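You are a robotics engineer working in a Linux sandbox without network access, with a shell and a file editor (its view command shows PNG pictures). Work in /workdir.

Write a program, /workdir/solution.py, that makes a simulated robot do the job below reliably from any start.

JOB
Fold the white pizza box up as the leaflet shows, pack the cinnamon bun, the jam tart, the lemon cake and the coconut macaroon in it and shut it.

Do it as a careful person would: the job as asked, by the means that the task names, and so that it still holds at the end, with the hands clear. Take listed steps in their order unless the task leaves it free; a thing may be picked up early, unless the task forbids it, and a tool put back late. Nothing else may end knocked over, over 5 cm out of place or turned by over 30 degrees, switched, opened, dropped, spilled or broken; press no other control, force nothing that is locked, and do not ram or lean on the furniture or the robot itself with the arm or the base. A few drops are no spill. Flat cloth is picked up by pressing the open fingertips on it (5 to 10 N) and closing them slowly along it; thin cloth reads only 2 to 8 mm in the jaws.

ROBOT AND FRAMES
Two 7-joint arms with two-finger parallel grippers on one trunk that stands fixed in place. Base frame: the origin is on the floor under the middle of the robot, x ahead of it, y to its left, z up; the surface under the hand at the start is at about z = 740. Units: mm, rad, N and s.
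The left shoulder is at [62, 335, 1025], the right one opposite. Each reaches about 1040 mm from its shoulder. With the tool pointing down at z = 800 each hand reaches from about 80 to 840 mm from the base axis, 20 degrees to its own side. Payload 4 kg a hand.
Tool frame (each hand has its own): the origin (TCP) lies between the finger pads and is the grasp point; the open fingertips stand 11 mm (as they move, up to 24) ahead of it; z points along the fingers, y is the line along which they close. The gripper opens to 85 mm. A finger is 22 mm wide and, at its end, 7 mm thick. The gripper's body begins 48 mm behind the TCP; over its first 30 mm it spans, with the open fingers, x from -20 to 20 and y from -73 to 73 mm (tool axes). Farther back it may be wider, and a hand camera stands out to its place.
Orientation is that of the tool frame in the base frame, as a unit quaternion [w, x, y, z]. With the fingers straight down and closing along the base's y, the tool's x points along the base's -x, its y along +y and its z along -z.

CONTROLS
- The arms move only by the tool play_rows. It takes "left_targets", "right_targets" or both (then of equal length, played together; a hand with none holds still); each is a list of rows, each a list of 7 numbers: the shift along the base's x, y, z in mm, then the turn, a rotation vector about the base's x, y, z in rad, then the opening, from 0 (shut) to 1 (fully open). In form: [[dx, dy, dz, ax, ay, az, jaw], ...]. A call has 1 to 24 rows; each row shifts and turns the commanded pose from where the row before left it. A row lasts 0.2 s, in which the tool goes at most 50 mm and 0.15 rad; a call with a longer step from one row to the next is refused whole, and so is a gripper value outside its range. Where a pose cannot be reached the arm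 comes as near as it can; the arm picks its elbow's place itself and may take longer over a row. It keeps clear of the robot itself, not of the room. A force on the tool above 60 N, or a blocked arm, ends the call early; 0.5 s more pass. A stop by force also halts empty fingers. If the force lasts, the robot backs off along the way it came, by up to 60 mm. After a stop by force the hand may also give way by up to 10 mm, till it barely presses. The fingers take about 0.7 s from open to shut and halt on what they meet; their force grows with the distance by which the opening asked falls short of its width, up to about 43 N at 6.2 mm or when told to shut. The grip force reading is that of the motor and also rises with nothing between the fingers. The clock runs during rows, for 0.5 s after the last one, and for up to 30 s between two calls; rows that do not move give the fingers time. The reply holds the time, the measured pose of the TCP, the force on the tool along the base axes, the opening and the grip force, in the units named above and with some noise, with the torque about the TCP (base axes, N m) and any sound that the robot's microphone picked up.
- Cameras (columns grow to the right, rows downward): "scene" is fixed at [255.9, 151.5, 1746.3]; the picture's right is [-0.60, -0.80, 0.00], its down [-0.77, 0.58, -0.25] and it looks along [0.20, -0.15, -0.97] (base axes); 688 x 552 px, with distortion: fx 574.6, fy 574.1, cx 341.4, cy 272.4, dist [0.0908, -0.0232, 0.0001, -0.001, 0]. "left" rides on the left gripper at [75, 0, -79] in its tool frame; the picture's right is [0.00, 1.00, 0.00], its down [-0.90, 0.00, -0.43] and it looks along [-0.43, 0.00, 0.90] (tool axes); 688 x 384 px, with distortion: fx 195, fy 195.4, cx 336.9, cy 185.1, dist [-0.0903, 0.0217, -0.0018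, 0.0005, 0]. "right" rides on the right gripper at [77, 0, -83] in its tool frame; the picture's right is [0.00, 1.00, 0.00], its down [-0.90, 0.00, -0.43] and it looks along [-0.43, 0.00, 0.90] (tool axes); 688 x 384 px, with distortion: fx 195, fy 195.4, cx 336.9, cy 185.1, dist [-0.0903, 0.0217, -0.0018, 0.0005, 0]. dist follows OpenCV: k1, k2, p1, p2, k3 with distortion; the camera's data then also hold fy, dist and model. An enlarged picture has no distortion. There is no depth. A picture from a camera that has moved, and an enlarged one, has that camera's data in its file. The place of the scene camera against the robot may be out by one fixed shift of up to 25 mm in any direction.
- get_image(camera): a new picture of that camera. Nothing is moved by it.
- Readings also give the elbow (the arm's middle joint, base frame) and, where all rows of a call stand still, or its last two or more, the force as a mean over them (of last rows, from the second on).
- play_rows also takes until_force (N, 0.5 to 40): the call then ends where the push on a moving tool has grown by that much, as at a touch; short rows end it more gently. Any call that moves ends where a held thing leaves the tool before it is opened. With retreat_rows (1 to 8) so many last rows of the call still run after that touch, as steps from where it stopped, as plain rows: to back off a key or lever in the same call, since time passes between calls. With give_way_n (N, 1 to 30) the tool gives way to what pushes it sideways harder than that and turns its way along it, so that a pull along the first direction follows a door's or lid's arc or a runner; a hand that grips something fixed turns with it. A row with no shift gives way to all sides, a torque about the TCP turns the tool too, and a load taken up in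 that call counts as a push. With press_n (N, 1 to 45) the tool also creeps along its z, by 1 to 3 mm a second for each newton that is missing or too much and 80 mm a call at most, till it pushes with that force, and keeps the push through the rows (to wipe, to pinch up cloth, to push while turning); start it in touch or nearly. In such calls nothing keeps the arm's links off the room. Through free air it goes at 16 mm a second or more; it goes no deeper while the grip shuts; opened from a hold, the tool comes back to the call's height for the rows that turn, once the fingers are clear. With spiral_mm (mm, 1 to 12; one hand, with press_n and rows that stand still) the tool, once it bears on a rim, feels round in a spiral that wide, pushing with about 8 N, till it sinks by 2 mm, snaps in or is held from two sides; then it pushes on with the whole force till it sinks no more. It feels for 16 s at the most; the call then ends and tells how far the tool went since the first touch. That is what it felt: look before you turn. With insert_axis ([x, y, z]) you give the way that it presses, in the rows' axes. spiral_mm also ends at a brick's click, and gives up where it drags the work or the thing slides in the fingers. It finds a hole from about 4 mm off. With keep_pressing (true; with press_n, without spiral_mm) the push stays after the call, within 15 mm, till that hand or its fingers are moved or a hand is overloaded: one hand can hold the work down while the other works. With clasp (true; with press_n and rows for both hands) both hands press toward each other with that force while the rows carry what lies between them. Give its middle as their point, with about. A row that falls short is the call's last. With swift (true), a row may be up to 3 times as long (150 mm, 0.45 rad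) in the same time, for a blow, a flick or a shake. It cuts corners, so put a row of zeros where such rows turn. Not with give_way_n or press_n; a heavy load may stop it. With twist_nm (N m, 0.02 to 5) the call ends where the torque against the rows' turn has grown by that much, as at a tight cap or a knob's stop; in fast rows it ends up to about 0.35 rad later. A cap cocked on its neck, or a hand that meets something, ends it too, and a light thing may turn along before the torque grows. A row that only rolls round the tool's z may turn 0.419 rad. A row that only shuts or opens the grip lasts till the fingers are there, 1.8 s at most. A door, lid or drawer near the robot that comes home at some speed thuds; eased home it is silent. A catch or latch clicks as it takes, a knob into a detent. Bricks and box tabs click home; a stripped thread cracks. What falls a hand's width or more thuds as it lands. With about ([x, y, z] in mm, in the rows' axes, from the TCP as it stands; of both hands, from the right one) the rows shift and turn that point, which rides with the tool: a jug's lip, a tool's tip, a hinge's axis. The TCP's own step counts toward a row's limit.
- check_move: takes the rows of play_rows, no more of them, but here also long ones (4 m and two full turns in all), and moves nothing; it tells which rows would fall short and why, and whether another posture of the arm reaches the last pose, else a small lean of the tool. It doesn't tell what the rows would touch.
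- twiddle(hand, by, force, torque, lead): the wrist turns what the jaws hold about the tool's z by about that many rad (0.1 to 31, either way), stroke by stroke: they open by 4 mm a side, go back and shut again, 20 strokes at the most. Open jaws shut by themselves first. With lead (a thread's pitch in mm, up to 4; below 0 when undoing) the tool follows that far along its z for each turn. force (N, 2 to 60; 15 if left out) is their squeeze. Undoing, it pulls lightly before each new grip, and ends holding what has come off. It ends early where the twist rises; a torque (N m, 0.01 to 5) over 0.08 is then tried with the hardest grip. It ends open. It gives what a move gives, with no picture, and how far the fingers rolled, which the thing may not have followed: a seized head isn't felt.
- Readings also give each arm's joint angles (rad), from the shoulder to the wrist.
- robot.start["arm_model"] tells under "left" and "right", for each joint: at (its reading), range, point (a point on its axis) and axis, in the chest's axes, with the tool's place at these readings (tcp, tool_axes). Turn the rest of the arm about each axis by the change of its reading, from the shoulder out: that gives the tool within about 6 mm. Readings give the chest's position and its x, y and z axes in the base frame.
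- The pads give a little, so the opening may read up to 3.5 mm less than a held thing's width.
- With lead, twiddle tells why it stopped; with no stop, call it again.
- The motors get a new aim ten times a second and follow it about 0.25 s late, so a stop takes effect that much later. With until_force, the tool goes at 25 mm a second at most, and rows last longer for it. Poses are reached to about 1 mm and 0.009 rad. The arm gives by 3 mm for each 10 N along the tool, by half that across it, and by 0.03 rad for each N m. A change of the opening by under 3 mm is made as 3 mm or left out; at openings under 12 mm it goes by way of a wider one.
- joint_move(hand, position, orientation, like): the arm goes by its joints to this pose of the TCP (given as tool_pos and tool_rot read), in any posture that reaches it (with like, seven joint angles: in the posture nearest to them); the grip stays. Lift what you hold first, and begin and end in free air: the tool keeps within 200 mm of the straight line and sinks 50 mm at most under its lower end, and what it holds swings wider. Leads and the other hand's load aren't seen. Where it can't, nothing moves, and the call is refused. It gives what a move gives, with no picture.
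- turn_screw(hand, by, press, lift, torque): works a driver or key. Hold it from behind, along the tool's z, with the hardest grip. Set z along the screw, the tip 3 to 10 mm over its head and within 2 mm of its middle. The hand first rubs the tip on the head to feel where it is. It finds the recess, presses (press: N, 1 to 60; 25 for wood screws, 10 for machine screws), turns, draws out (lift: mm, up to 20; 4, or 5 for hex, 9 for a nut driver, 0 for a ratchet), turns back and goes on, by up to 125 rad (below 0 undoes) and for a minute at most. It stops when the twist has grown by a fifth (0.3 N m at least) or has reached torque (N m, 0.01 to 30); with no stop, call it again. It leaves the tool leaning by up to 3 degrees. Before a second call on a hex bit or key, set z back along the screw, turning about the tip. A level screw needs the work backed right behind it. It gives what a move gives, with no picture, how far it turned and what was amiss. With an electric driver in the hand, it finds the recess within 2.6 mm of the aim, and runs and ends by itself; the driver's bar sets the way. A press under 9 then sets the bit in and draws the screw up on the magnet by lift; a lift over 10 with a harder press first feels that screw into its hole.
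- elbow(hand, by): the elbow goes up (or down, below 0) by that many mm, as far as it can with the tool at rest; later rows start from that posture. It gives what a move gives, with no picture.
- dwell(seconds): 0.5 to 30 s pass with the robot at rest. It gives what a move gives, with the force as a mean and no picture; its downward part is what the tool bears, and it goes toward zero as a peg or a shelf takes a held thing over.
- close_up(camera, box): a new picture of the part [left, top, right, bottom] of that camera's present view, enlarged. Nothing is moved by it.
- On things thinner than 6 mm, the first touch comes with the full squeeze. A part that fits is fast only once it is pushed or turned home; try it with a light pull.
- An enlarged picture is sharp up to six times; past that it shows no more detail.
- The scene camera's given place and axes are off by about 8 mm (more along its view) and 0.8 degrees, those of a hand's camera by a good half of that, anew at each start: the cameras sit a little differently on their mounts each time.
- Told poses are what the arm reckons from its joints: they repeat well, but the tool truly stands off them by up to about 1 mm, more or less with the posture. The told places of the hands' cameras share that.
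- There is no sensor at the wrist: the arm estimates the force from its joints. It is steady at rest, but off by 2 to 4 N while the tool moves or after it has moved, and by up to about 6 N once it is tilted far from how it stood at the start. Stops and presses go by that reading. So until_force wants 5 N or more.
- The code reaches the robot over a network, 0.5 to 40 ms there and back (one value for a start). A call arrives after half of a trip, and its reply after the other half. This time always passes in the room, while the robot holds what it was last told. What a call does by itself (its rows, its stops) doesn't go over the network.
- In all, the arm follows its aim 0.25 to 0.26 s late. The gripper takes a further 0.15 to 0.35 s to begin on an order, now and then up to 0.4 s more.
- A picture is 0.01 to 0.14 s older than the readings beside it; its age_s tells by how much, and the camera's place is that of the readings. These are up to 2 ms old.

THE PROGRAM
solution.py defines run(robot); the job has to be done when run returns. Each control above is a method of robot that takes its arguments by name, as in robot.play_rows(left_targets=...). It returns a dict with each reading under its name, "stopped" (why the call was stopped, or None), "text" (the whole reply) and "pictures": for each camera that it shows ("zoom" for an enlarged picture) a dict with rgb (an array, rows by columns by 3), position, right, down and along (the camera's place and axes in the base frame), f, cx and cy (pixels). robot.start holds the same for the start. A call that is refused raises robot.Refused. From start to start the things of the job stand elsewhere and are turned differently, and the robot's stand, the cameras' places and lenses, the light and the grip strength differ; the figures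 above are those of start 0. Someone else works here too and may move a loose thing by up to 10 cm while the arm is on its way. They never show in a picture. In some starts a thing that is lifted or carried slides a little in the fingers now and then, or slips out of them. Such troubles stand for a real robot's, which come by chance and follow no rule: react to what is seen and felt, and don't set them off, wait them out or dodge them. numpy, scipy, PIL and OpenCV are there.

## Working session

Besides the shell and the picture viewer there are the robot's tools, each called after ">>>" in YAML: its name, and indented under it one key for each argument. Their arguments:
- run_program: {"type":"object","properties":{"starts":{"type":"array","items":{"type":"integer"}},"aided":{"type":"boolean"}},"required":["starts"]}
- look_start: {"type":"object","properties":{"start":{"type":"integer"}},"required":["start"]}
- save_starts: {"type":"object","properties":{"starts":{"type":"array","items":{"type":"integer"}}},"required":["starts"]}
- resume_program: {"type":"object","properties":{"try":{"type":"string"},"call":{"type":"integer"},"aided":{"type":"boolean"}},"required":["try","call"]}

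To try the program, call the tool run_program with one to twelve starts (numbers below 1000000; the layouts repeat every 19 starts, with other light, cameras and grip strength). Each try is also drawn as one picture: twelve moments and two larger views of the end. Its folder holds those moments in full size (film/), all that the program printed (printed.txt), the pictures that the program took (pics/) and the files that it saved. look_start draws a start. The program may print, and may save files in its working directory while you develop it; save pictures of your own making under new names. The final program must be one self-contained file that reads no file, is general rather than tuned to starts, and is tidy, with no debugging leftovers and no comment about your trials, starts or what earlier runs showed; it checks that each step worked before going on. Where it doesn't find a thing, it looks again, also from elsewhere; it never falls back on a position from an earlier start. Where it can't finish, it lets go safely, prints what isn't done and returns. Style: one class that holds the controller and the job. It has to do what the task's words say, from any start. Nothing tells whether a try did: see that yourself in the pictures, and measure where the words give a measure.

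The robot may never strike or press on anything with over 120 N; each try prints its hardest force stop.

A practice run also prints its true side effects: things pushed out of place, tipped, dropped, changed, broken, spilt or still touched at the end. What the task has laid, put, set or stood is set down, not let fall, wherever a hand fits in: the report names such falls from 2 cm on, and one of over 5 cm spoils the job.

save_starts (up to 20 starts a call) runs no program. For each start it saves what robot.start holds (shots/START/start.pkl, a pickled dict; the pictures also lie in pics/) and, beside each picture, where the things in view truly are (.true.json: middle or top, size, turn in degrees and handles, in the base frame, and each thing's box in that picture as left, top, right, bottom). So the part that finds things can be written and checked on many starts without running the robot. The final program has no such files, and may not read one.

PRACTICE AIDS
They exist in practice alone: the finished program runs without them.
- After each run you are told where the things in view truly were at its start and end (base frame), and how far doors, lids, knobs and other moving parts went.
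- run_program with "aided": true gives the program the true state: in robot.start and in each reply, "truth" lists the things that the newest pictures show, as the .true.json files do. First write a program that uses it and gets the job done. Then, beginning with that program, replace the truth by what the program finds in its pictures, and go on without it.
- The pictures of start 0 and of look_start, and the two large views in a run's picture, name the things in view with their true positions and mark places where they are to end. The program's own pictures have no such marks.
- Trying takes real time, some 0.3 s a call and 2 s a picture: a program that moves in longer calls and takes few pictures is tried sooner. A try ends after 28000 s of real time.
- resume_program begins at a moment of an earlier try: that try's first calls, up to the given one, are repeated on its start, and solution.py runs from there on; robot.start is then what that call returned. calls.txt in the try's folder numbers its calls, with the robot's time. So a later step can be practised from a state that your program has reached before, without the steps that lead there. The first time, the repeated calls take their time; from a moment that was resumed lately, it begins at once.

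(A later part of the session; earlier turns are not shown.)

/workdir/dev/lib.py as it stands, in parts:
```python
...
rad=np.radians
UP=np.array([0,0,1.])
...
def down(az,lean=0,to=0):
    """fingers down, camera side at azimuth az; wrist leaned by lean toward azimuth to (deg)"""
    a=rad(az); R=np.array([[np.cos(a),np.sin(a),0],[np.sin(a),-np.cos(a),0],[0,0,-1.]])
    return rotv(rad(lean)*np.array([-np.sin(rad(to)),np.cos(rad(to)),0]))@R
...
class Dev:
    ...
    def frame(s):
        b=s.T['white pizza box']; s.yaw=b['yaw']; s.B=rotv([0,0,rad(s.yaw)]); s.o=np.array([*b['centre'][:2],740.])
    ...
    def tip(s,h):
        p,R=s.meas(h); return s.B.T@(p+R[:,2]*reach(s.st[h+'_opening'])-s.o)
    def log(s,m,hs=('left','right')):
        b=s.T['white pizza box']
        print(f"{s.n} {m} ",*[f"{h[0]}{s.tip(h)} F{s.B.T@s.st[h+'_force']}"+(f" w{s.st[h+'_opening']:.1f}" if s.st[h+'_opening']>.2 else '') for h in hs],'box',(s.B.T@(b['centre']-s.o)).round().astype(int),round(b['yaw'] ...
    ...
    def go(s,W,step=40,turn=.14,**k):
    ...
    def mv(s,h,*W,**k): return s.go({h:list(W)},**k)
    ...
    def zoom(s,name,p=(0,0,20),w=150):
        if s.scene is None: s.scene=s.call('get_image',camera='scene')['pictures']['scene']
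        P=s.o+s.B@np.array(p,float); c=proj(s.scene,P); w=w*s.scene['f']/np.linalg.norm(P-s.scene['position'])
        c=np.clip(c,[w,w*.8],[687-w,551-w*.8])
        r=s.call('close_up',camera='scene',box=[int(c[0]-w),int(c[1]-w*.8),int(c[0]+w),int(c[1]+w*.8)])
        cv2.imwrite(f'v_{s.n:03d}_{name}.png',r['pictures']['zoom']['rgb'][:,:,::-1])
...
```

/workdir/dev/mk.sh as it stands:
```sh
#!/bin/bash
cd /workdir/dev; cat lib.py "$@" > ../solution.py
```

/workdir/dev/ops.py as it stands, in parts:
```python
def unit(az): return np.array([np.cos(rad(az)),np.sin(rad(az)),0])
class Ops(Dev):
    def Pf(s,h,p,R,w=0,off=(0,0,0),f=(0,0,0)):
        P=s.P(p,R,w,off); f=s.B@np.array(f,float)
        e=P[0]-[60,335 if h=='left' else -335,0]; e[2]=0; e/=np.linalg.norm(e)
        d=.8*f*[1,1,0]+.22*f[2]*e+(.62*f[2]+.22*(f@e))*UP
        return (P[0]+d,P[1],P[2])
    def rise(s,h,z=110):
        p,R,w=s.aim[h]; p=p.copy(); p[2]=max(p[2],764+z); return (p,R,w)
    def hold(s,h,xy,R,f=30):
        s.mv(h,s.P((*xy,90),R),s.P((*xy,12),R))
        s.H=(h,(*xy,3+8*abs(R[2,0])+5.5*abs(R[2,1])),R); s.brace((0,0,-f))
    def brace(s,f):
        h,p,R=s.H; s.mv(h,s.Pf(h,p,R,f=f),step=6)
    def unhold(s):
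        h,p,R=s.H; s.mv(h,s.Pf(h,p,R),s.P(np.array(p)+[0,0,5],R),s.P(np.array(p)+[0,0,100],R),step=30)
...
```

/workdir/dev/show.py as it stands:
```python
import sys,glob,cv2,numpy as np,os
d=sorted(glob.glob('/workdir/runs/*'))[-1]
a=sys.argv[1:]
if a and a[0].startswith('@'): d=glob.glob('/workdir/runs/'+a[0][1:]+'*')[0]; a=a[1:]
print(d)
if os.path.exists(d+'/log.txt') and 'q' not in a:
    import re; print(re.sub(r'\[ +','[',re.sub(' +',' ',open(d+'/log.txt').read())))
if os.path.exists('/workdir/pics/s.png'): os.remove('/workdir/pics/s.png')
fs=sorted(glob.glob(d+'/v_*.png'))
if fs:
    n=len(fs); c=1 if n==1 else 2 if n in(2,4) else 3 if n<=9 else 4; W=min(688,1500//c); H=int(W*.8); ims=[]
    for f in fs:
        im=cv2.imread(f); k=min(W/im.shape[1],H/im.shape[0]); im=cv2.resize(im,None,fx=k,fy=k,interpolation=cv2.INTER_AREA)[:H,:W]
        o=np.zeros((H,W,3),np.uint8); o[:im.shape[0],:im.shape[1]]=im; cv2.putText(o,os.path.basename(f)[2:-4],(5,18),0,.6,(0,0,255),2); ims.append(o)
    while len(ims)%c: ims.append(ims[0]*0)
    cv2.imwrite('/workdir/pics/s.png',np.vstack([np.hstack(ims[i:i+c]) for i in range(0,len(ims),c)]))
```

>>> run_program:
  starts: [10]
  aided: true

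```text
start 10: the program ran to its end; ended at 133 s after 45 calls; force stops 0; side effects: cake box is still touched; picture: runs/015_start10/film.png
truly, at the start (base frame, mm): white pizza box middle [452.0, -223.0, 741.0], turned -167.0 degrees; cinnamon bun middle [360.0, 138.0, 759.0], turned -54.0 degrees; white pizza box inside top [452.0, -224.0, 743.0], turned -167.0 degrees; jam tart middle [410.0, 70.0, 759.0], turned 26.0 degrees; lemon cake middle [428.0, 187.0, 760.0], turned 106.0 degrees; coconut macaroon middle [477.0, 120.0, 761.0], turned -174.0 degrees; white pizza box left side middle [551.0, -200.0, 741.0], turned to -0.0 degrees (shut 90.0, open 0.0); white pizza box left front ear middle [526.0, -95.0, 741.0], turned to -0.0 degrees (shut 90.0, open 0.0); white pizza box front wall middle [428.0, -119.0, 741.0], turned to -0.0 degrees (shut 90.0, open 0.0); white pizza box wall top middle [422.0, -92.0, 741.0], turned to -0.0 degrees (shut 90.0, open 0.0); white pizza box inner wall middle [416.0, -65.0, 741.0], turned to 0.0 degrees (shut 90.0, open 0.0); white pizza box left back ear middle [574.0, -303.0, 741.0], turned to 0.0 degrees (shut 90.0, open 0.0); white pizza box back wall middle [476.0, -326.0, 741.0], turned to -0.0 degrees (shut 90.0, open 0.0); pizza box leaflet middle [764.0, -247.0, 873.0], turned -89.0 degrees; small cake board middle [419.0, 129.0, 744.0], turned 126.0 degrees; white pizza box right side middle [353.0, -245.0, 741.0], turned to -0.0 degrees (shut 90.0, open 0.0)
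truly, at the end (base frame, mm): white pizza box middle [453.0, -225.0, 741.0], turned -168.0 degrees; cinnamon bun middle [360.0, 138.0, 759.0], turned -54.0 degrees; white pizza box inside top [453.0, -226.0, 743.0], turned -168.0 degrees; jam tart middle [410.0, 70.0, 759.0], turned 26.0 degrees; white pizza box back wall middle [475.0, -328.0, 741.0], turned to 0.0 degrees (shut 90.0, open 0.0); white pizza box right front ear middle [331.0, -141.0, 742.0], turned to 0.0 degrees (shut 90.0, open 0.0); white pizza box front wall middle [430.0, -121.0, 742.0], turned to 0.0 degrees (shut 90.0, open 0.0); white pizza box right back ear middle [376.0, -349.0, 742.0], turned to 0.0 degrees (shut 90.0, open 0.0); white pizza box wall top middle [425.0, -93.0, 742.0], turned to -0.0 degrees (shut 90.0, open 0.0); white pizza box left back ear middle [573.0, -307.0, 742.0], turned to 0.0 degrees (shut 90.0, open 0.0); white pizza box right side middle [354.0, -246.0, 742.0], turned to 0.1 degrees (shut 90.0, open 0.0); white pizza box left side middle [551.0, -203.0, 742.0], turned to 0.0 degrees (shut 90.0, open 0.0); white pizza box inner wall middle [419.0, -66.0, 742.0], turned to -0.0 degrees (shut 90.0, open 0.0); white pizza box lid middle [496.0, -427.0, 741.0], turned to -0.0 degrees (shut 90.0, open 0.0); white pizza box right lid wing middle [408.0, -449.0, 742.0], turned to 0.0 degrees (shut 90.0, open 0.0); white pizza box left lid wing middle [585.0, -411.0, 742.0], turned to 0.0 degrees (shut 90.0, open 0.0)
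truly, parts that move: white pizza box left side turns from 90 (shut) to 0 (open) degrees: -0 at the start, -0 to -0 on the way, 0 at the end; white pizza box left front ear turns from 90 (shut) to 0 (open) degrees: -0 at the start, -0 to -0 on the way, 0 at the end; white pizza box front wall turns from 90 (shut) to 0 (open) degrees: -0 at the start, -0 to -0 on the way, 0 at the end; white pizza box wall top turns from 90 (shut) to 0 (open) degrees: -0 at the start, -0 to -0 on the way, -0 at the end; white pizza box inner wall turns from 90 (shut) to 0 (open) degrees: 0 at the start, 0 to 0 on the way, -0 at the end; white pizza box left back ear turns from 90 (shut) to 0 (open) degrees: 0 at the start, 0 to 0 on the way, 0 at the end; white pizza box back wall turns from 90 (shut) to 0 (open) degrees: -0 at the start, -0 to -0 on the way, 0 at the end; white pizza box right side turns from 90 (shut) to 0 (open) degrees: -0 at the start, -0 to 1.1 on the way, 0.1 at the end
```

```bash
python3 /workdir/dev/show.py
```

```text
/workdir/runs/015_start10
4 hold l[0.9 -47. 5.2] F[2.3 -5. 27. ] r[100.1 119.9 193.9] F[0. 0.9 1.6] w85.3 box [0 0 1] 0 0 
7 push l[0.4 -46.5 5.2] F[-3.1 -2.2 24.4] r[95.2 46.2 4.4] F[6.5 1.2 -2.2] w56.5 box [-1 0 1] 1 0 RS1
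8 lifted r[77.3 45.4 35.2] F[-1.6 2.2 0.2] w55.1 box [-2 0 1] 1 0 
9 rel box [-2 0 1] 1 0 
11 bent r[17.5 44.8 30.2] F[-1. 0.8 1.1] w55.1 box [0 0 1] 0 0 
13 rel box [0 0 1] 0 0 
16 push l[1.3 -45.8 5.2] F[7.7 -5.2 25.2] r[-94.6 47.1 3.2] F[-13.1 3.2 0.3] w56.5 box [1 1 1] -1 0 
17 lifted r[-74.6 44.4 30.3] F[-0.8 1.1 1.2] w55.1 box [2 1 1] -2 0 
18 rel box [2 1 1] -2 0 
20 bent r[-15.3 44.8 29.1] F[-2.6 0.2 -0.1] w55.1 box [0 0 1] 0 0 
22 rel box [0 0 1] 0 0 
25 ear box [0 0 1] 0 0 
27 rel box [0 0 1] 0 0 
29 ear box [0 0 1] 0 0 
31 rel box [0 0 1] 0 0 
37 ear box [0 0 1] 0 0 
39 rel box [0 0 1] 0 0 
41 ear box [-1 0 1] 0 0 
43 rel box [-1 0 1] 0 0 
[0.986, 0.777, 0.047, 1.382, -0.037, 0.984, -2.707] [-0.478, 0.812, -0.559, 1.922, 0.182, 0.579, -1.457]
```

View /workdir/pics/s.png

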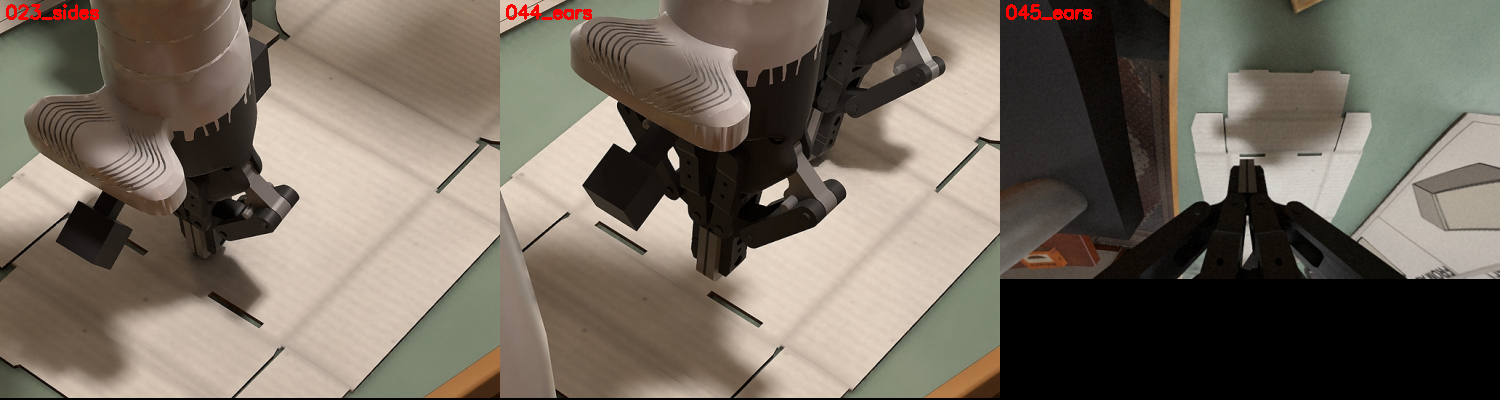

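```bash
cd /workdir/dev; cat >> ops.py <<'E'
    def force(s,h): return -s.B.T@np.array(s.st[h+'_force'])
    def give(s,h,f):
        f=s.B@np.array(f,float); e=s.aim[h][0]-[60,335 if h=='left' else -335,0]; e[2]=0; e/=np.linalg.norm(e)
        return .8*f*[1,1,0]+.22*f[2]*e+(.62*f[2]+.22*(f@e))*UP
    def trim(s,F,g=1):
        s.go({h:[(s.aim[h][0]+g*s.give(h,np.array(f)-s.force(h)),*s.aim[h][1:])] for h,f in F.items()},step=5)
    def lift2(s,h,hinge,az,L,cam,N,key,w=0,lean=0,hf=35):
        n=unit(az); R=down(cam,lean,az); sg=np.sign(R[:,1]@n); off=np.array((0,sg*(w/2 if w else -5.5),0)); hg=np.array([*hinge,0]); z0=7*np.sin(rad(lean))
        P=lambda x,z,f=(0,0,0):s.Pf(h,hg+n*x+UP*z,R,w,off,f)
        H=s.H[0]
        s.mv(h,s.rise(h,80),P(L+6,80),P(L+6,8))
        s.mv(h,P(L+6,z0,-4*UP),P(L,z0,-4*UP),P(L,z0,-4*UP-n*N*.6),step=4)
        for _ in range(2): s.trim({h:-n*N-3*UP,H:n*N*.5-hf*UP})
        s.log('push')
        for i in range(14):
            q=s.tip(h)+R@off-hg; x,z=q@n,q[2]-z0; a=np.arctan2(z,x); u=n*np.cos(a)+UP*np.sin(a); t=UP*np.cos(a)-n*np.sin(a); f=s.force(h)
            print(f'     a{np.degrees(a):.1f} true{s.ang.get(key)} r{np.hypot(x,z):.1f} N{-f@u:.1f} T{f@t:.1f}',file=s.f)
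            if -f@u<4 or a>rad(36): break
            d=s.give(h,-u*(N+f@u))*.7+s.B@(t*(3.5 if a<.25 else 6))
            s.mv(h,(s.aim[h][0]+d,*s.aim[h][1:]),step=3.1)
        s.mv(h,P(x+12,z),step=15); s.log('rel',[])
        s.brace(-UP*22)
E
cat > e1.py <<'E'
RES=('015',2)
def run(robot):
    s=Ops(robot); A,B='left','right'
    s.hold(A,(0,-20),down(-90,14,-90)); s.log('hold')
    s.lift2(B,(76.5,20),0,49.3,90,14,'RS'); s.frame()
    s.lift2(B,(-76.5,45),180,49.3,90,14,'LS',w=70,lean=3); s.frame()
    s.mv(B,s.rise(B),s.P((0,300,100),down(90)))
    s.unhold(); s.hold(A,(0,190),down(-90,14,-90)); s.zoom('w',(0,200,0))
    s.lift2(B,(-72.1,225),180,41.5,90,14,'LW'); s.frame()
    s.lift2(B,(72.1,245),0,41.5,90,14,'RW',w=70,lean=3); s.frame()
E
./mk.sh ops.py e1.py
```

```text
(no output)
```

>>> resume_program:
  try: "015_start10"
  call: 2
  aided: true

```text
start 10: the program ran to its end; ended at 86 s after 40 calls; force stops 0; side effects: cake box lid is still touched; picture: runs/016_start10/film.png
truly, at the start (base frame, mm): white pizza box middle [452.0, -223.0, 741.0], turned -167.0 degrees; cinnamon bun middle [360.0, 138.0, 759.0], turned -54.0 degrees; white pizza box inside top [452.0, -224.0, 743.0], turned -167.0 degrees; jam tart middle [410.0, 70.0, 759.0], turned 26.0 degrees; lemon cake middle [428.0, 187.0, 760.0], turned 106.0 degrees; coconut macaroon middle [477.0, 120.0, 761.0], turned -174.0 degrees; white pizza box left side middle [551.0, -200.0, 741.0], turned to -0.0 degrees (shut 90.0, open 0.0); white pizza box left front ear middle [526.0, -95.0, 741.0], turned to -0.0 degrees (shut 90.0, open 0.0); white pizza box front wall middle [428.0, -119.0, 741.0], turned to -0.0 degrees (shut 90.0, open 0.0); white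 pizza box wall top middle [422.0, -92.0, 741.0], turned to -0.0 degrees (shut 90.0, open 0.0); white pizza box inner wall middle [416.0, -65.0, 741.0], turned to 0.0 degrees (shut 90.0, open 0.0); white pizza box left back ear middle [574.0, -303.0, 741.0], turned to 0.0 degrees (shut 90.0, open 0.0); white pizza box back wall middle [476.0, -326.0, 741.0], turned to -0.0 degrees (shut 90.0, open 0.0); pizza box leaflet middle [764.0, -247.0, 873.0], turned -89.0 degrees; small cake board middle [419.0, 129.0, 744.0], turned 126.0 degrees; white pizza box right side middle [353.0, -245.0, 741.0], turned to -0.0 degrees (shut 90.0, open 0.0)
truly, at the end (base frame, mm): white pizza box middle [447.0, -231.0, 742.0], turned -170.0 degrees; cinnamon bun middle [360.0, 138.0, 759.0], turned -54.0 degrees; white pizza box inside top [447.0, -233.0, 743.0], turned -170.0 degrees; jam tart middle [410.0, 70.0, 759.0], turned 26.0 degrees; lemon cake middle [428.0, 187.0, 760.0], turned 106.0 degrees; coconut macaroon middle [477.0, 120.0, 761.0], turned -174.0 degrees; white pizza box right lid wing middle [394.0, -454.0, 742.0], turned to 0.1 degrees (shut 90.0, open 0.0); white pizza box back wall middle [465.0, -336.0, 741.0], turned to -0.0 degrees (shut 90.0, open 0.0); white pizza box lid middle [483.0, -435.0, 741.0], turned to 0.0 degrees (shut 90.0, open 0.0); white pizza box lid flap middle [500.0, -530.0, 742.0], turned to 0.0 degrees (shut 90.0, open 0.0); white pizza box right back ear middle [367.0, -353.0, 748.0], turned to 0.0 degrees (shut 90.0, open 0.0); white pizza box left back ear middle [565.0, -317.0, 742.0], turned to 0.0 degrees (shut 90.0, open 0.0); white pizza box left lid wing middle [573.0, -422.0, 742.0], turned to 0.1 degrees (shut 90.0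, open 0.0); white pizza box right side middle [348.0, -249.0, 748.0], turned to 14.4 degrees (shut 90.0, open 0.0); white pizza box left side middle [546.0, -213.0, 742.0], turned to 0.3 degrees (shut 90.0, open 0.0); white pizza box front wall middle [428.0, -127.0, 742.0], turned to 0.0 degrees (shut 90.0, open 0.0)
truly, parts that move: white pizza box left side turns from 90 (shut) to 0 (open) degrees: -0 at the start, -0 to 0.3 on the way, 0.3 at the end; white pizza box left front ear turns from 90 (shut) to 0 (open) degrees: -0 at the start, -0 to -0 on the way, 0 at the end; white pizza box front wall turns from 90 (shut) to 0 (open) degrees: -0 at the start, -0 to -0 on the way, 0 at the end; white pizza box wall top turns from 90 (shut) to 0 (open) degrees: -0 at the start, -0 to -0 on the way, -0 at the end; white pizza box inner wall turns from 90 (shut) to 0 (open) degrees: 0 at the start, 0 to 0 on the way, -0 at the end; white pizza box left back ear turns from 90 (shut) to 0 (open) degrees: 0 at the start, 0 to 0 on the way, 0 at the end; white pizza box back wall turns from 90 (shut) to 0 (open) degrees: -0 at the start, -0 to -0 on the way, -0 at the end; white pizza box right side turns from 90 (shut) to 0 (open) degrees: -0 at the start, -0 to 39 on the way, 14.4 at the end
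```

```bash
python3 /workdir/dev/show.py
```

```text
/workdir/runs/016_start10
4 hold l[0.4 -21.4 5.5] F[0.7 -4.9 22.9] r[99.6 119.8 193.9] F[-0.4 1.4 1. ] w85.3 box [0 0 1] 0 0 
8 push l[-0.1 -21.7 5.3] F[-6.1 -0.3 34. ] r[128.5 20.5 -0. ] F[13.7 -0.8 2.5] box [-1 -1 1] 0 0 
 a-0.0 true-0.0 r46.5 N13.7 T-2.5
 a2.6 true2.9 r45.9 N14.0 T1.0
 a7.0 true6.9 r46.0 N12.4 T1.3
 a11.2 true10.6 r46.0 N14.7 T2.1
 a15.3 true14.4 r45.7 N13.5 T2.7
 a23.9 true22.8 r45.9 N12.1 T3.6
 a33.5 true31.6 r45.5 N14.6 T4.7
 a41.2 true39.0 r45.8 N13.4 T5.1
16 rel box [-2 -1 1] 1 0 RS14
21 push l[2. -21.1 5.5] F[6.7 0.5 33.3] r[-86.6 46.3 1.1] F[-13.9 -0.1 2.1] w72.0 box [2 0 1] -1 0 RS14
 a-1.3 true0.0 r45.1 N13.9 T-2.4
 ! play_rows ['stopped in row 2 (right hand): the held thing left the tool; the commanded pose is now the measured one']
 a-0.8 true0.3 r44.0 N-0.2 T-0.5
23 rel box [3 -1 1] -2 0 RS14
 ! play_rows ['left hand out of reach, approached as far as the arm can: row 5 (row 5: joint 4 at its end (1 is at the shoulder); short by 30.0 mm and 0.0 rad)']
 ! play_rows ['left hand out of reach, approached as far as the arm can: row 6 (row 6: joint 4 at its end (1 is at the shoulder); short by 6.0 mm and 0.0 rad)']
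33 push l[-2.9 128. 52.5] F[-1.2 -0.7 -0.8] r[-102.9 227.4 -0.3] F[-5.4 0.1 4.9] box [6 -2 2] -3 0 RS14
 a-0.7 true0.0 r25.3 N5.3 T-5.0
 a-1.4 true-0.0 r17.3 N2.5 T-1.2
35 rel box [8 -3 2] -4 0 RS14
 ! play_rows ['left hand out of reach, approached as far as the arm can: row 7 (row 7: joint 4 at its end (1 is at the shoulder); short by 8.0 mm and 0.017 rad)']
40 push l[-10.9 146.3 5.9] F[-7.1 4.3 18.2] r[48.3 247.9 6.6] F[-0.7 2.4 1.6] w69.8 box [-4 -2 2] 3 0 RS14
 a21.5 true0.0 r12.0 N-0.0 T-1.7
41 rel box [-4 -2 2] 3 0 RS14
 ! play_rows ['left hand out of reach, approached as far as the arm can: row 5 (row 5: joint 4 at its end (1 is at the shoulder); short by 6.0 mm and 0.017 rad)']
```

```bash
cd /workdir; ls; ls dev runs; cat dev/lib.py; cat dev/ops.py; cat dev/e1.py; cat dev/mk.sh dev/show.py
```

```text
dev
pics
runs
shots
solution.py
start0
dev:
common.py
e1.py
fitc.py
geo.py
lib.py
mk.sh
ops.py
r1.py
r2.py
show.py

runs:
002_start12
003_start7
004_start13
005_start10
006_start10
007_start10
008_start10
009_start10
010_start10
011_start10
012_start10
013_start10
014_start10
015_start10
016_start10
import numpy as np, cv2, pickle, time
from scipy.spatial.transform import Rotation as Rot
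np.set_printoptions(precision=1,suppress=True,linewidth=200)
rad=np.radians
UP=np.array([0,0,1.])
def rotv(v): return cv2.Rodrigues(np.asarray(v,float))[0]
def logr(R): return Rot.from_matrix(R).as_rotvec()
def reach(w): return np.sqrt(57.5**2-(w/2-5.7)**2)-33.0
def down(az,lean=0,to=0):
    """fingers down, camera side at azimuth az; wrist leaned by lean toward azimuth to (deg)"""
    a=rad(az); R=np.array([[np.cos(a),np.sin(a),0],[np.sin(a),-np.cos(a),0],[0,0,-1.]])
    return rotv(rad(lean)*np.array([-np.sin(rad(to)),np.cos(rad(to)),0]))@R
SHORT={'right side':'RS','left side':'LS','right front ear':'RFE','left front ear':'LFE','right back ear':'RBE','left back ear':'LBE','front wall':'FW','wall top':'WT','inner wall':'IW','back wall':'BW','lid':'LID','right lid wing':'RW','left lid wing':'LW','lid flap':'FL'}
def proj(p,P):
    d=np.asarray(P,float)-p['position']; z=d@p['along']; x=d@p['right']/z; y=d@p['down']/z
    k=p.get('dist',np.zeros(5)); r=x*x+y*y; s=1+k[0]*r+k[1]*r*r
    return np.stack([p['cx']+p['f']*(x*s+2*k[2]*x*y+k[3]*(r+2*x*x)),p['cy']+p.get('fy',p['f'])*(y*s+k[2]*(r+2*y*y)+2*k[3]*x*y)],-1)
class Dev:
    def __init__(s,robot):
        s.robot=robot; s.st=robot.start; s.T={}; s.ang={}; s.f=open('log.txt','w'); s.t0=time.time(); s.n=0
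        s.scene=robot.start.get('pictures',{}).get('scene')
        if 'left_tool_pos' not in s.st: s.call('dwell',seconds=0.5)
        s.note(s.st); s.aim={}
        for h in('left','right'): s.aim[h]=(*s.meas(h),float(np.clip(s.st[h+'_opening'],0,85)))
        s.frame(); s.hist={}; s.pre={}
        if s.st['time_s']>0.01:
            import glob
            h=pickle.load(open(glob.glob(f'/workdir/runs/{RES[0]}*/hist.pkl')[0],'rb')); s.__dict__.update([v for v in h.values() if v['n']<=RES[1]][-1]); s.n=RES[1]; s.note(s.st)
    def key(s): return s.n
    def keep(s):
        s.hist[s.key()]=dict(H=getattr(s,'H',None),aim=dict(s.aim),n=s.n,o=s.o.copy(),B=s.B.copy(),yaw=s.yaw,scene=s.scene and {k:v for k,v in s.scene.items() if k!='rgb'}); pickle.dump(s.hist,open('hist.pkl','wb'))
    def note(s,r):
        s.fresh=set()
        for t in r.get('truth',[]):
            s.T[t['name']]=t; k=SHORT.get(t['name'][16:])
            if k: s.ang[k]=t['now']; s.fresh.add(k)
    def frame(s):
        b=s.T['white pizza box']; s.yaw=b['yaw']; s.B=rotv([0,0,rad(s.yaw)]); s.o=np.array([*b['centre'][:2],740.])
    def call(s,name,**k):
        s.n+=1; r=getattr(s.robot,name)(**k); s.note(r)
        if 'left_tool_pos' in r: s.st=r
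        ex=[l for l in r['text'].split('\n') if not l.startswith(('left_','right_','chest','time_s')) and 'of its own' not in l and 'joints allow' not in l and l!='taken']
        if ex: print('   !',name,ex,file=s.f)
        return r
    def meas(s,h): return np.array(s.st[h+'_tool_pos']),Rot.from_quat(np.roll(s.st[h+'_tool_rot'],-1)).as_matrix()
    def P(s,p,R,w=0,off=(0,0,0)):
        R=s.B@R; return (s.o+s.B@np.array(p,float)-R@(np.array(off)+[0,0,reach(w)]),R,w)
    def tip(s,h):
        p,R=s.meas(h); return s.B.T@(p+R[:,2]*reach(s.st[h+'_opening'])-s.o)
    def log(s,m,hs=('left','right')):
        b=s.T['white pizza box']
        print(f"{s.n} {m} ",*[f"{h[0]}{s.tip(h)} F{s.B.T@s.st[h+'_force']}"+(f" w{s.st[h+'_opening']:.1f}" if s.st[h+'_opening']>.2 else '') for h in hs],'box',(s.B.T@(b['centre']-s.o)).round().astype(int),round(b['yaw']-s.yaw),b['tilt'],' '.join(f'{k}{s.ang[k]:.0f}' for k in SHORT.values() if k in s.fresh and abs(s.ang[k])>.5),file=s.f,flush=True)
    def dense(s,h,W,step,turn=.14):
        out=[];a=s.aim[h]
        for b in W:
            v=logr(b[1]@a[1].T); n=max(1,int(np.ceil(max(np.linalg.norm(b[0]-a[0])/step,np.linalg.norm(v)/turn))))
            out+=[(a[0]+(b[0]-a[0])*i/n,rotv(v*i/n)@a[1],b[2]) for i in range(1,n+1)]; a=b
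        return out
    def go(s,W,step=40,turn=.14,**k):
        D={h:s.dense(h,w,step,turn) for h,w in W.items()}; n=max(map(len,D.values()))
        for h in D: D[h]+=[D[h][-1]]*(n-len(D[h]))
        for i in range(0,n,24):
            A={}
            for h in D:
                rows=[]
                for b in D[h][i:i+24]:
                    a=s.aim[h]; rows.append([*map(float,b[0]-a[0]),*map(float,logr(b[1]@a[1].T)),float(b[2]/85)]); s.aim[h]=b
                A[h+'_targets']=rows
            r=s.call('play_rows',**A,**k)
            if r['stopped'] or 'out of reach' in r['text']:
                for h in D: s.aim[h]=(*s.meas(h),s.aim[h][2])
                s.keep(); return r
            s.keep()
        return r
    def mv(s,h,*W,**k): return s.go({h:list(W)},**k)
    def jm(s,h,P,az=None):
        sg=1 if h=='right' else -1; d=P[0]-[60,-330*sg,0]; hd=np.arctan2(d[1],d[0]); az=np.arctan2(P[1][1,0],P[1][0,0])
        j7=(az-hd+np.pi)%(2*np.pi)-np.pi
        s.call('joint_move',hand=h,position=list(map(float,P[0])),orientation=list(map(float,np.roll(Rot.from_matrix(P[1]).as_quat(),1))),like=[float(sg*hd),.6,0,1.4,0,1.1,float(sg*j7)])
        s.aim[h]=(P[0],P[1],s.aim[h][2]); s.keep()
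    def zoom(s,name,p=(0,0,20),w=150):
        if s.scene is None: s.scene=s.call('get_image',camera='scene')['pictures']['scene']
        P=s.o+s.B@np.array(p,float); c=proj(s.scene,P); w=w*s.scene['f']/np.linalg.norm(P-s.scene['position'])
        c=np.clip(c,[w,w*.8],[687-w,551-w*.8])
        r=s.call('close_up',camera='scene',box=[int(c[0]-w),int(c[1]-w*.8),int(c[0]+w),int(c[1]+w*.8)])
        cv2.imwrite(f'v_{s.n:03d}_{name}.png',r['pictures']['zoom']['rgb'][:,:,::-1])
    def shot(s,name,h):
        r=s.call('get_image',camera=h); cv2.imwrite(f'v_{s.n:03d}_{name}.png',r['pictures'][h]['rgb'][:,:,::-1])
def unit(az): return np.array([np.cos(rad(az)),np.sin(rad(az)),0])
class Ops(Dev):
    def Pf(s,h,p,R,w=0,off=(0,0,0),f=(0,0,0)):
        P=s.P(p,R,w,off); f=s.B@np.array(f,float)
        e=P[0]-[60,335 if h=='left' else -335,0]; e[2]=0; e/=np.linalg.norm(e)
        d=.8*f*[1,1,0]+.22*f[2]*e+(.62*f[2]+.22*(f@e))*UP
        return (P[0]+d,P[1],P[2])
    def rise(s,h,z=110):
        p,R,w=s.aim[h]; p=p.copy(); p[2]=max(p[2],764+z); return (p,R,w)
    def hold(s,h,xy,R,f=30):
        s.mv(h,s.P((*xy,90),R),s.P((*xy,12),R))
        s.H=(h,(*xy,3+8*abs(R[2,0])+5.5*abs(R[2,1])),R); s.brace((0,0,-f))
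    def brace(s,f):
        h,p,R=s.H; s.mv(h,s.Pf(h,p,R,f=f),step=6)
    def unhold(s):
        h,p,R=s.H; s.mv(h,s.Pf(h,p,R),s.P(np.array(p)+[0,0,5],R),s.P(np.array(p)+[0,0,100],R),step=30)
    def lift(s,h,hinge,az,L,cam,N,T,top,w=55,shrink=0):
        n=unit(az); R=down(cam,7,az); off=(0,w/2*np.sign(R[:,1]@n),0); hg=np.array([*hinge,0])
        P=lambda x,z,f=(0,0,0):s.Pf(h,hg+n*x+UP*z,R,w,off,f)
        s.mv(h,s.rise(h,80),P(L+7,80),P(L+7,8))
        s.brace(n*N*.45-UP*30)
        s.mv(h,P(L+7,.8,-2*UP),P(L,.8,-2*UP),P(L,.8,-2*UP-n*N),step=4); s.log('push')
        W=[]
        for a in rad(np.arange(5,top+1,5)):
            u=n*np.cos(a)+UP*np.sin(a); t=UP*np.cos(a)-n*np.sin(a); r=L-shrink*(a/rad(top))**2
            W.append(P(r*np.cos(a),.8+r*np.sin(a),-N*u+T*min(1,a/.3)*t))
        s.mv(h,*W,step=7); s.log('lifted',[h])
        s.mv(h,P(L+12,L*np.sin(a)),step=15); s.log('rel',[])
        s.brace(n*2-UP*22)
    def bend(s,h,hinge,az,L,cam,top,t=6,w=55,lean=7,T=5):
        n=unit(az); hg=np.array([*hinge,1.5]); r=L-9
        def P(x,z,f=(0,0,0),lean=7,w=55):
            R=down(cam,lean,az); return s.Pf(h,hg+n*x+UP*z,R,w,(0,w/2*np.sign(R[:,1]@n),0),f)
        W=[P(L+10,3)]
        for a in rad([20,35,50,65,80]): W.append(P(L*np.cos(a)+1.5*np.sin(a),L*np.sin(a)-10,-n*T))
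        for a in rad(np.linspace(90,top,6)):
            W.append(P(r*np.cos(a)+1.5*np.sin(a),r*np.sin(a)-1.5*np.cos(a),T*(UP*np.cos(a)-n*np.sin(a)),lean,w))
        s.mv(h,*W,step=12); s.log('bent',[h]); s.call('dwell',seconds=t)
        s.mv(h,*W[:-8:-1],P(L*.8,L+10),step=20); s.log('rel',[])
    def ear(s,h,sx,sy,cam,top=150,t=4):
        R=down(cam); hg=np.array([sx*77.5,sy*78.2,7]); 
        def E(a,r=40):
            a=rad(a); u=np.array([-sx*np.sin(a),sy*np.cos(a),0]); n=np.array([sx*np.cos(a),sy*np.sin(a),0])
            nx,ny=abs(n@R[:,0]),abs(n@R[:,1])
            return hg+u*r+n*(1.5+max(11*nx+5.5*ny,7*nx+12*ny))
        s.mv(h,s.rise(h,75),s.P(E(-35)+70*UP,R),s.P(E(-35)+10*UP,R))
        W=[s.P(E(a),R) for a in np.linspace(-35,top,13)]
        s.mv(h,*W,step=20); s.log('ear',[]); s.call('dwell',seconds=t)
        s.mv(h,*W[:-8:-1],s.P(E(57)+70*UP,R),step=25); s.log('rel',[])
    def force(s,h): return -s.B.T@np.array(s.st[h+'_force'])
    def give(s,h,f):
        f=s.B@np.array(f,float); e=s.aim[h][0]-[60,335 if h=='left' else -335,0]; e[2]=0; e/=np.linalg.norm(e)
        return .8*f*[1,1,0]+.22*f[2]*e+(.62*f[2]+.22*(f@e))*UP
    def trim(s,F,g=1):
        s.go({h:[(s.aim[h][0]+g*s.give(h,np.array(f)-s.force(h)),*s.aim[h][1:])] for h,f in F.items()},step=5)
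    def lift2(s,h,hinge,az,L,cam,N,key,w=0,lean=0,hf=35):
        n=unit(az); R=down(cam,lean,az); sg=np.sign(R[:,1]@n); off=np.array((0,sg*(w/2 if w else -5.5),0)); hg=np.array([*hinge,0]); z0=7*np.sin(rad(lean))
        P=lambda x,z,f=(0,0,0):s.Pf(h,hg+n*x+UP*z,R,w,off,f)
        H=s.H[0]
        s.mv(h,s.rise(h,80),P(L+6,80),P(L+6,8))
        s.mv(h,P(L+6,z0,-4*UP),P(L,z0,-4*UP),P(L,z0,-4*UP-n*N*.6),step=4)
        for _ in range(2): s.trim({h:-n*N-3*UP,H:n*N*.5-hf*UP})
        s.log('push')
        for i in range(14):
            q=s.tip(h)+R@off-hg; x,z=q@n,q[2]-z0; a=np.arctan2(z,x); u=n*np.cos(a)+UP*np.sin(a); t=UP*np.cos(a)-n*np.sin(a); f=s.force(h)
            print(f'     a{np.degrees(a):.1f} true{s.ang.get(key)} r{np.hypot(x,z):.1f} N{-f@u:.1f} T{f@t:.1f}',file=s.f)
            if -f@u<4 or a>rad(36): break
            d=s.give(h,-u*(N+f@u))*.7+s.B@(t*(3.5 if a<.25 else 6))
            s.mv(h,(s.aim[h][0]+d,*s.aim[h][1:]),step=3.1)
        s.mv(h,P(x+12,z),step=15); s.log('rel',[])
        s.brace(-UP*22)
RES=('015',2)
def run(robot):
    s=Ops(robot); A,B='left','right'
    s.hold(A,(0,-20),down(-90,14,-90)); s.log('hold')
    s.lift2(B,(76.5,20),0,49.3,90,14,'RS'); s.frame()
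    s.lift2(B,(-76.5,45),180,49.3,90,14,'LS',w=70,lean=3); s.frame()
    s.mv(B,s.rise(B),s.P((0,300,100),down(90)))
    s.unhold(); s.hold(A,(0,190),down(-90,14,-90)); s.zoom('w',(0,200,0))
    s.lift2(B,(-72.1,225),180,41.5,90,14,'LW'); s.frame()
    s.lift2(B,(72.1,245),0,41.5,90,14,'RW',w=70,lean=3); s.frame()
#!/bin/bash
cd /workdir/dev; cat lib.py "$@" > ../solution.py
import sys,glob,cv2,numpy as np,os
d=sorted(glob.glob('/workdir/runs/*'))[-1]
a=sys.argv[1:]
if a and a[0].startswith('@'): d=glob.glob('/workdir/runs/'+a[0][1:]+'*')[0]; a=a[1:]
print(d)
if os.path.exists(d+'/log.txt') and 'q' not in a:
    import re; print(re.sub(r'\[ +','[',re.sub(' +',' ',open(d+'/log.txt').read())))
if os.path.exists('/workdir/pics/s.png'): os.remove('/workdir/pics/s.png')
fs=sorted(glob.glob(d+'/v_*.png'))
if fs:
    n=len(fs); c=1 if n==1 else 2 if n in(2,4) else 3 if n<=9 else 4; W=min(688,1500//c); H=int(W*.8); ims=[]
    for f in fs:
        im=cv2.imread(f); k=min(W/im.shape[1],H/im.shape[0]); im=cv2.resize(im,None,fx=k,fy=k,interpolation=cv2.INTER_AREA)[:H,:W]
        o=np.zeros((H,W,3),np.uint8); o[:im.shape[0],:im.shape[1]]=im; cv2.putText(o,os.path.basename(f)[2:-4],(5,18),0,.6,(0,0,255),2); ims.append(o)
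    while len(ims)%c: ims.append(ims[0]*0)
    cv2.imwrite('/workdir/pics/s.png',np.vstack([np.hstack(ims[i:i+c]) for i in range(0,len(ims),c)]))
```

```bash
cd /workdir; cat dev/common.py dev/geo.py; ls runs/016_start10 runs/016_start10/*/ | head -60
```

```text
import json,numpy as np,cv2,glob,pickle
from scipy.spatial.transform import Rotation as Rot
np.set_printoptions(precision=2,suppress=True,linewidth=160)
def loadpic(path):
    p={k:(np.array(v) if isinstance(v,list) else v) for k,v in json.load(open(path[:-4]+'.json')).items()}
    p['rgb']=cv2.imread(path)[:,:,::-1].copy(); return p
def proj(p,P):
    d=np.asarray(P,float)-p['position']; z=d@p['along']; x=d@p['right']/z; y=d@p['down']/z
    k=p.get('dist',np.zeros(5)); r=x*x+y*y; s=1+k[0]*r+k[1]*r*r
    return np.stack([p['cx']+p['f']*(x*s+2*k[2]*x*y+k[3]*(r+2*x*x)),p['cy']+p.get('fy',p['f'])*(y*s+k[2]*(r+2*y*y)+2*k[3]*x*y)],-1)
def rect(p,o,ex,ey,xr,yr,s):
    X,Y=np.meshgrid(np.arange(xr[0],xr[1],1/s),np.arange(yr[0],yr[1],1/s))
    uv=proj(p,np.array(o)+X[...,None]*np.array(ex)+Y[...,None]*np.array(ey)).astype(np.float32)
    return cv2.remap(p['rgb'],uv[...,0],uv[...,1],cv2.INTER_CUBIC)
def grid(im,xr,yr,s,step=10,col=(255,0,0)):
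    o=im.copy()
    for x in range(int(np.ceil(xr[0]/step))*step,int(xr[1]),step):
        cv2.line(o,(int((x-xr[0])*s),0),(int((x-xr[0])*s),im.shape[0]),col,1)
    for y in range(int(np.ceil(yr[0]/step))*step,int(yr[1]),step):
        cv2.line(o,(0,int((y-yr[0])*s)),(im.shape[1],int((y-yr[0])*s)),col,1)
    o=cv2.addWeighted(o,.3,im,.7,0)
    for x in range(int(np.ceil(xr[0]/step/2))*step*2,int(xr[1]),2*step): cv2.putText(o,str(x),(int((x-xr[0])*s),12),0,.4,(255,0,255),1)
    for y in range(int(np.ceil(yr[0]/step/2))*step*2,int(yr[1]),2*step): cv2.putText(o,str(y),(0,int((y-yr[0])*s)),0,.4,(255,0,255),1)
    return o
class Arm:
    def __init__(s,m,chest=(0,0,1024.9)):
        s.at=np.array(m['at']);s.rng=np.array(m['range']);s.pt=np.array(m['point'])+chest;s.ax=np.array(m['axis']);s.ax/=np.linalg.norm(s.ax,axis=1)[:,None]
        s.tcp=np.array(m['tcp'])+chest;s.R=np.array(m['tool_axes']).T
    def fk(s,q):
        R=np.eye(3);t=np.zeros(3);P=[];A=[]
        for i in range(7):
            P.append(R@s.pt[i]+t);A.append(R@s.ax[i])
            r=cv2.Rodrigues(s.ax[i]*(q[i]-s.at[i]))[0]
            t=R@(s.pt[i]-r@s.pt[i])+t;R=R@r
        return R@s.tcp+t,R@s.R,np.array(P),np.array(A)
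    def ik(s,p,R,q,n=60):
        q=np.array(q,float)
        for _ in range(n):
            pp,RR,P,A=s.fk(q);e=np.r_[(p-pp)/300,cv2.Rodrigues(R@RR.T)[0].ravel()]
            if np.abs(e).max()<1e-3:return q,True
            J=np.vstack([np.cross(A,pp-P).T/300,A.T]);d=J.T@np.linalg.solve(J@J.T+.003*np.eye(6),e)
            q=np.clip(q+d*min(1,.4/np.abs(d).max()),s.rng[:,0],s.rng[:,1])
        return q,False
import json,numpy as np,pickle
def things(i):
    T={}
    for c in ['scene','left','right']:
        for t in json.load(open(f'/workdir/shots/{i}/pics/000_{c}.true.json'))['things']: T[t['name']]=t
    return T
if __name__=='__main__':
    np.set_printoptions(precision=2,suppress=True)
    A={}
    for i in range(19):
        T=things(i); b=T['white pizza box']
        # refine yaw with symmetric parts
        pts=[T[n][k] for n in T for k in ('centre','pivot') if n.split('box ')[-1] in ('front wall','wall top','inner wall','back wall','lid','lid flap') and k in T[n]]+[b['centre']]
        pts=np.array(pts)[:,:2]; m=pts.mean(0); d=np.linalg.svd(pts-m)[2][0]
        a=np.radians(b['yaw']); ey=np.array([-np.sin(a),np.cos(a)]); 
        if d@ey<0:d=-d
        ey=d; ex=np.array([ey[1],-ey[0]]); c=np.array(b['centre'][:2]); c=c+ex*((m-c)@ex)
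        R=np.array([ex,ey])
        for n,t in T.items():
            if 'pivot' in t:
                A.setdefault(n,[]).append(np.r_[R@(np.array(t['pivot'][:2])-c),R@(np.array(t['centre'][:2])-c),R@np.array(t['axis'][:2]),R@(np.array(t['handles'][0][:2])-c) if 'handles' in t else [0,0]])
        print(i,[ (n,T[n]['centre'],T[n].get('size'),T[n].get('yaw')) for n in T if n in('pizza box leaflet','small cake board')])
    for n in A: print(n,len(A[n]),np.mean(A[n],0),np.std(A[n],0).max())
runs/016_start10:
calls.txt
film
film.png
hist.pkl
log.txt
pics
printed.txt
solution.py
v_029_w.png

runs/016_start10/film/:
00_0s.png
01_12s.png
02_27s.png
03_33s.png
04_38s.png
05_44s.png
06_56s.png
07_63s.png
08_69s.png
09_76s.png
10_82s.png
11_86s.png

runs/016_start10/pics/:
037_zoom.json
037_zoom.png
```

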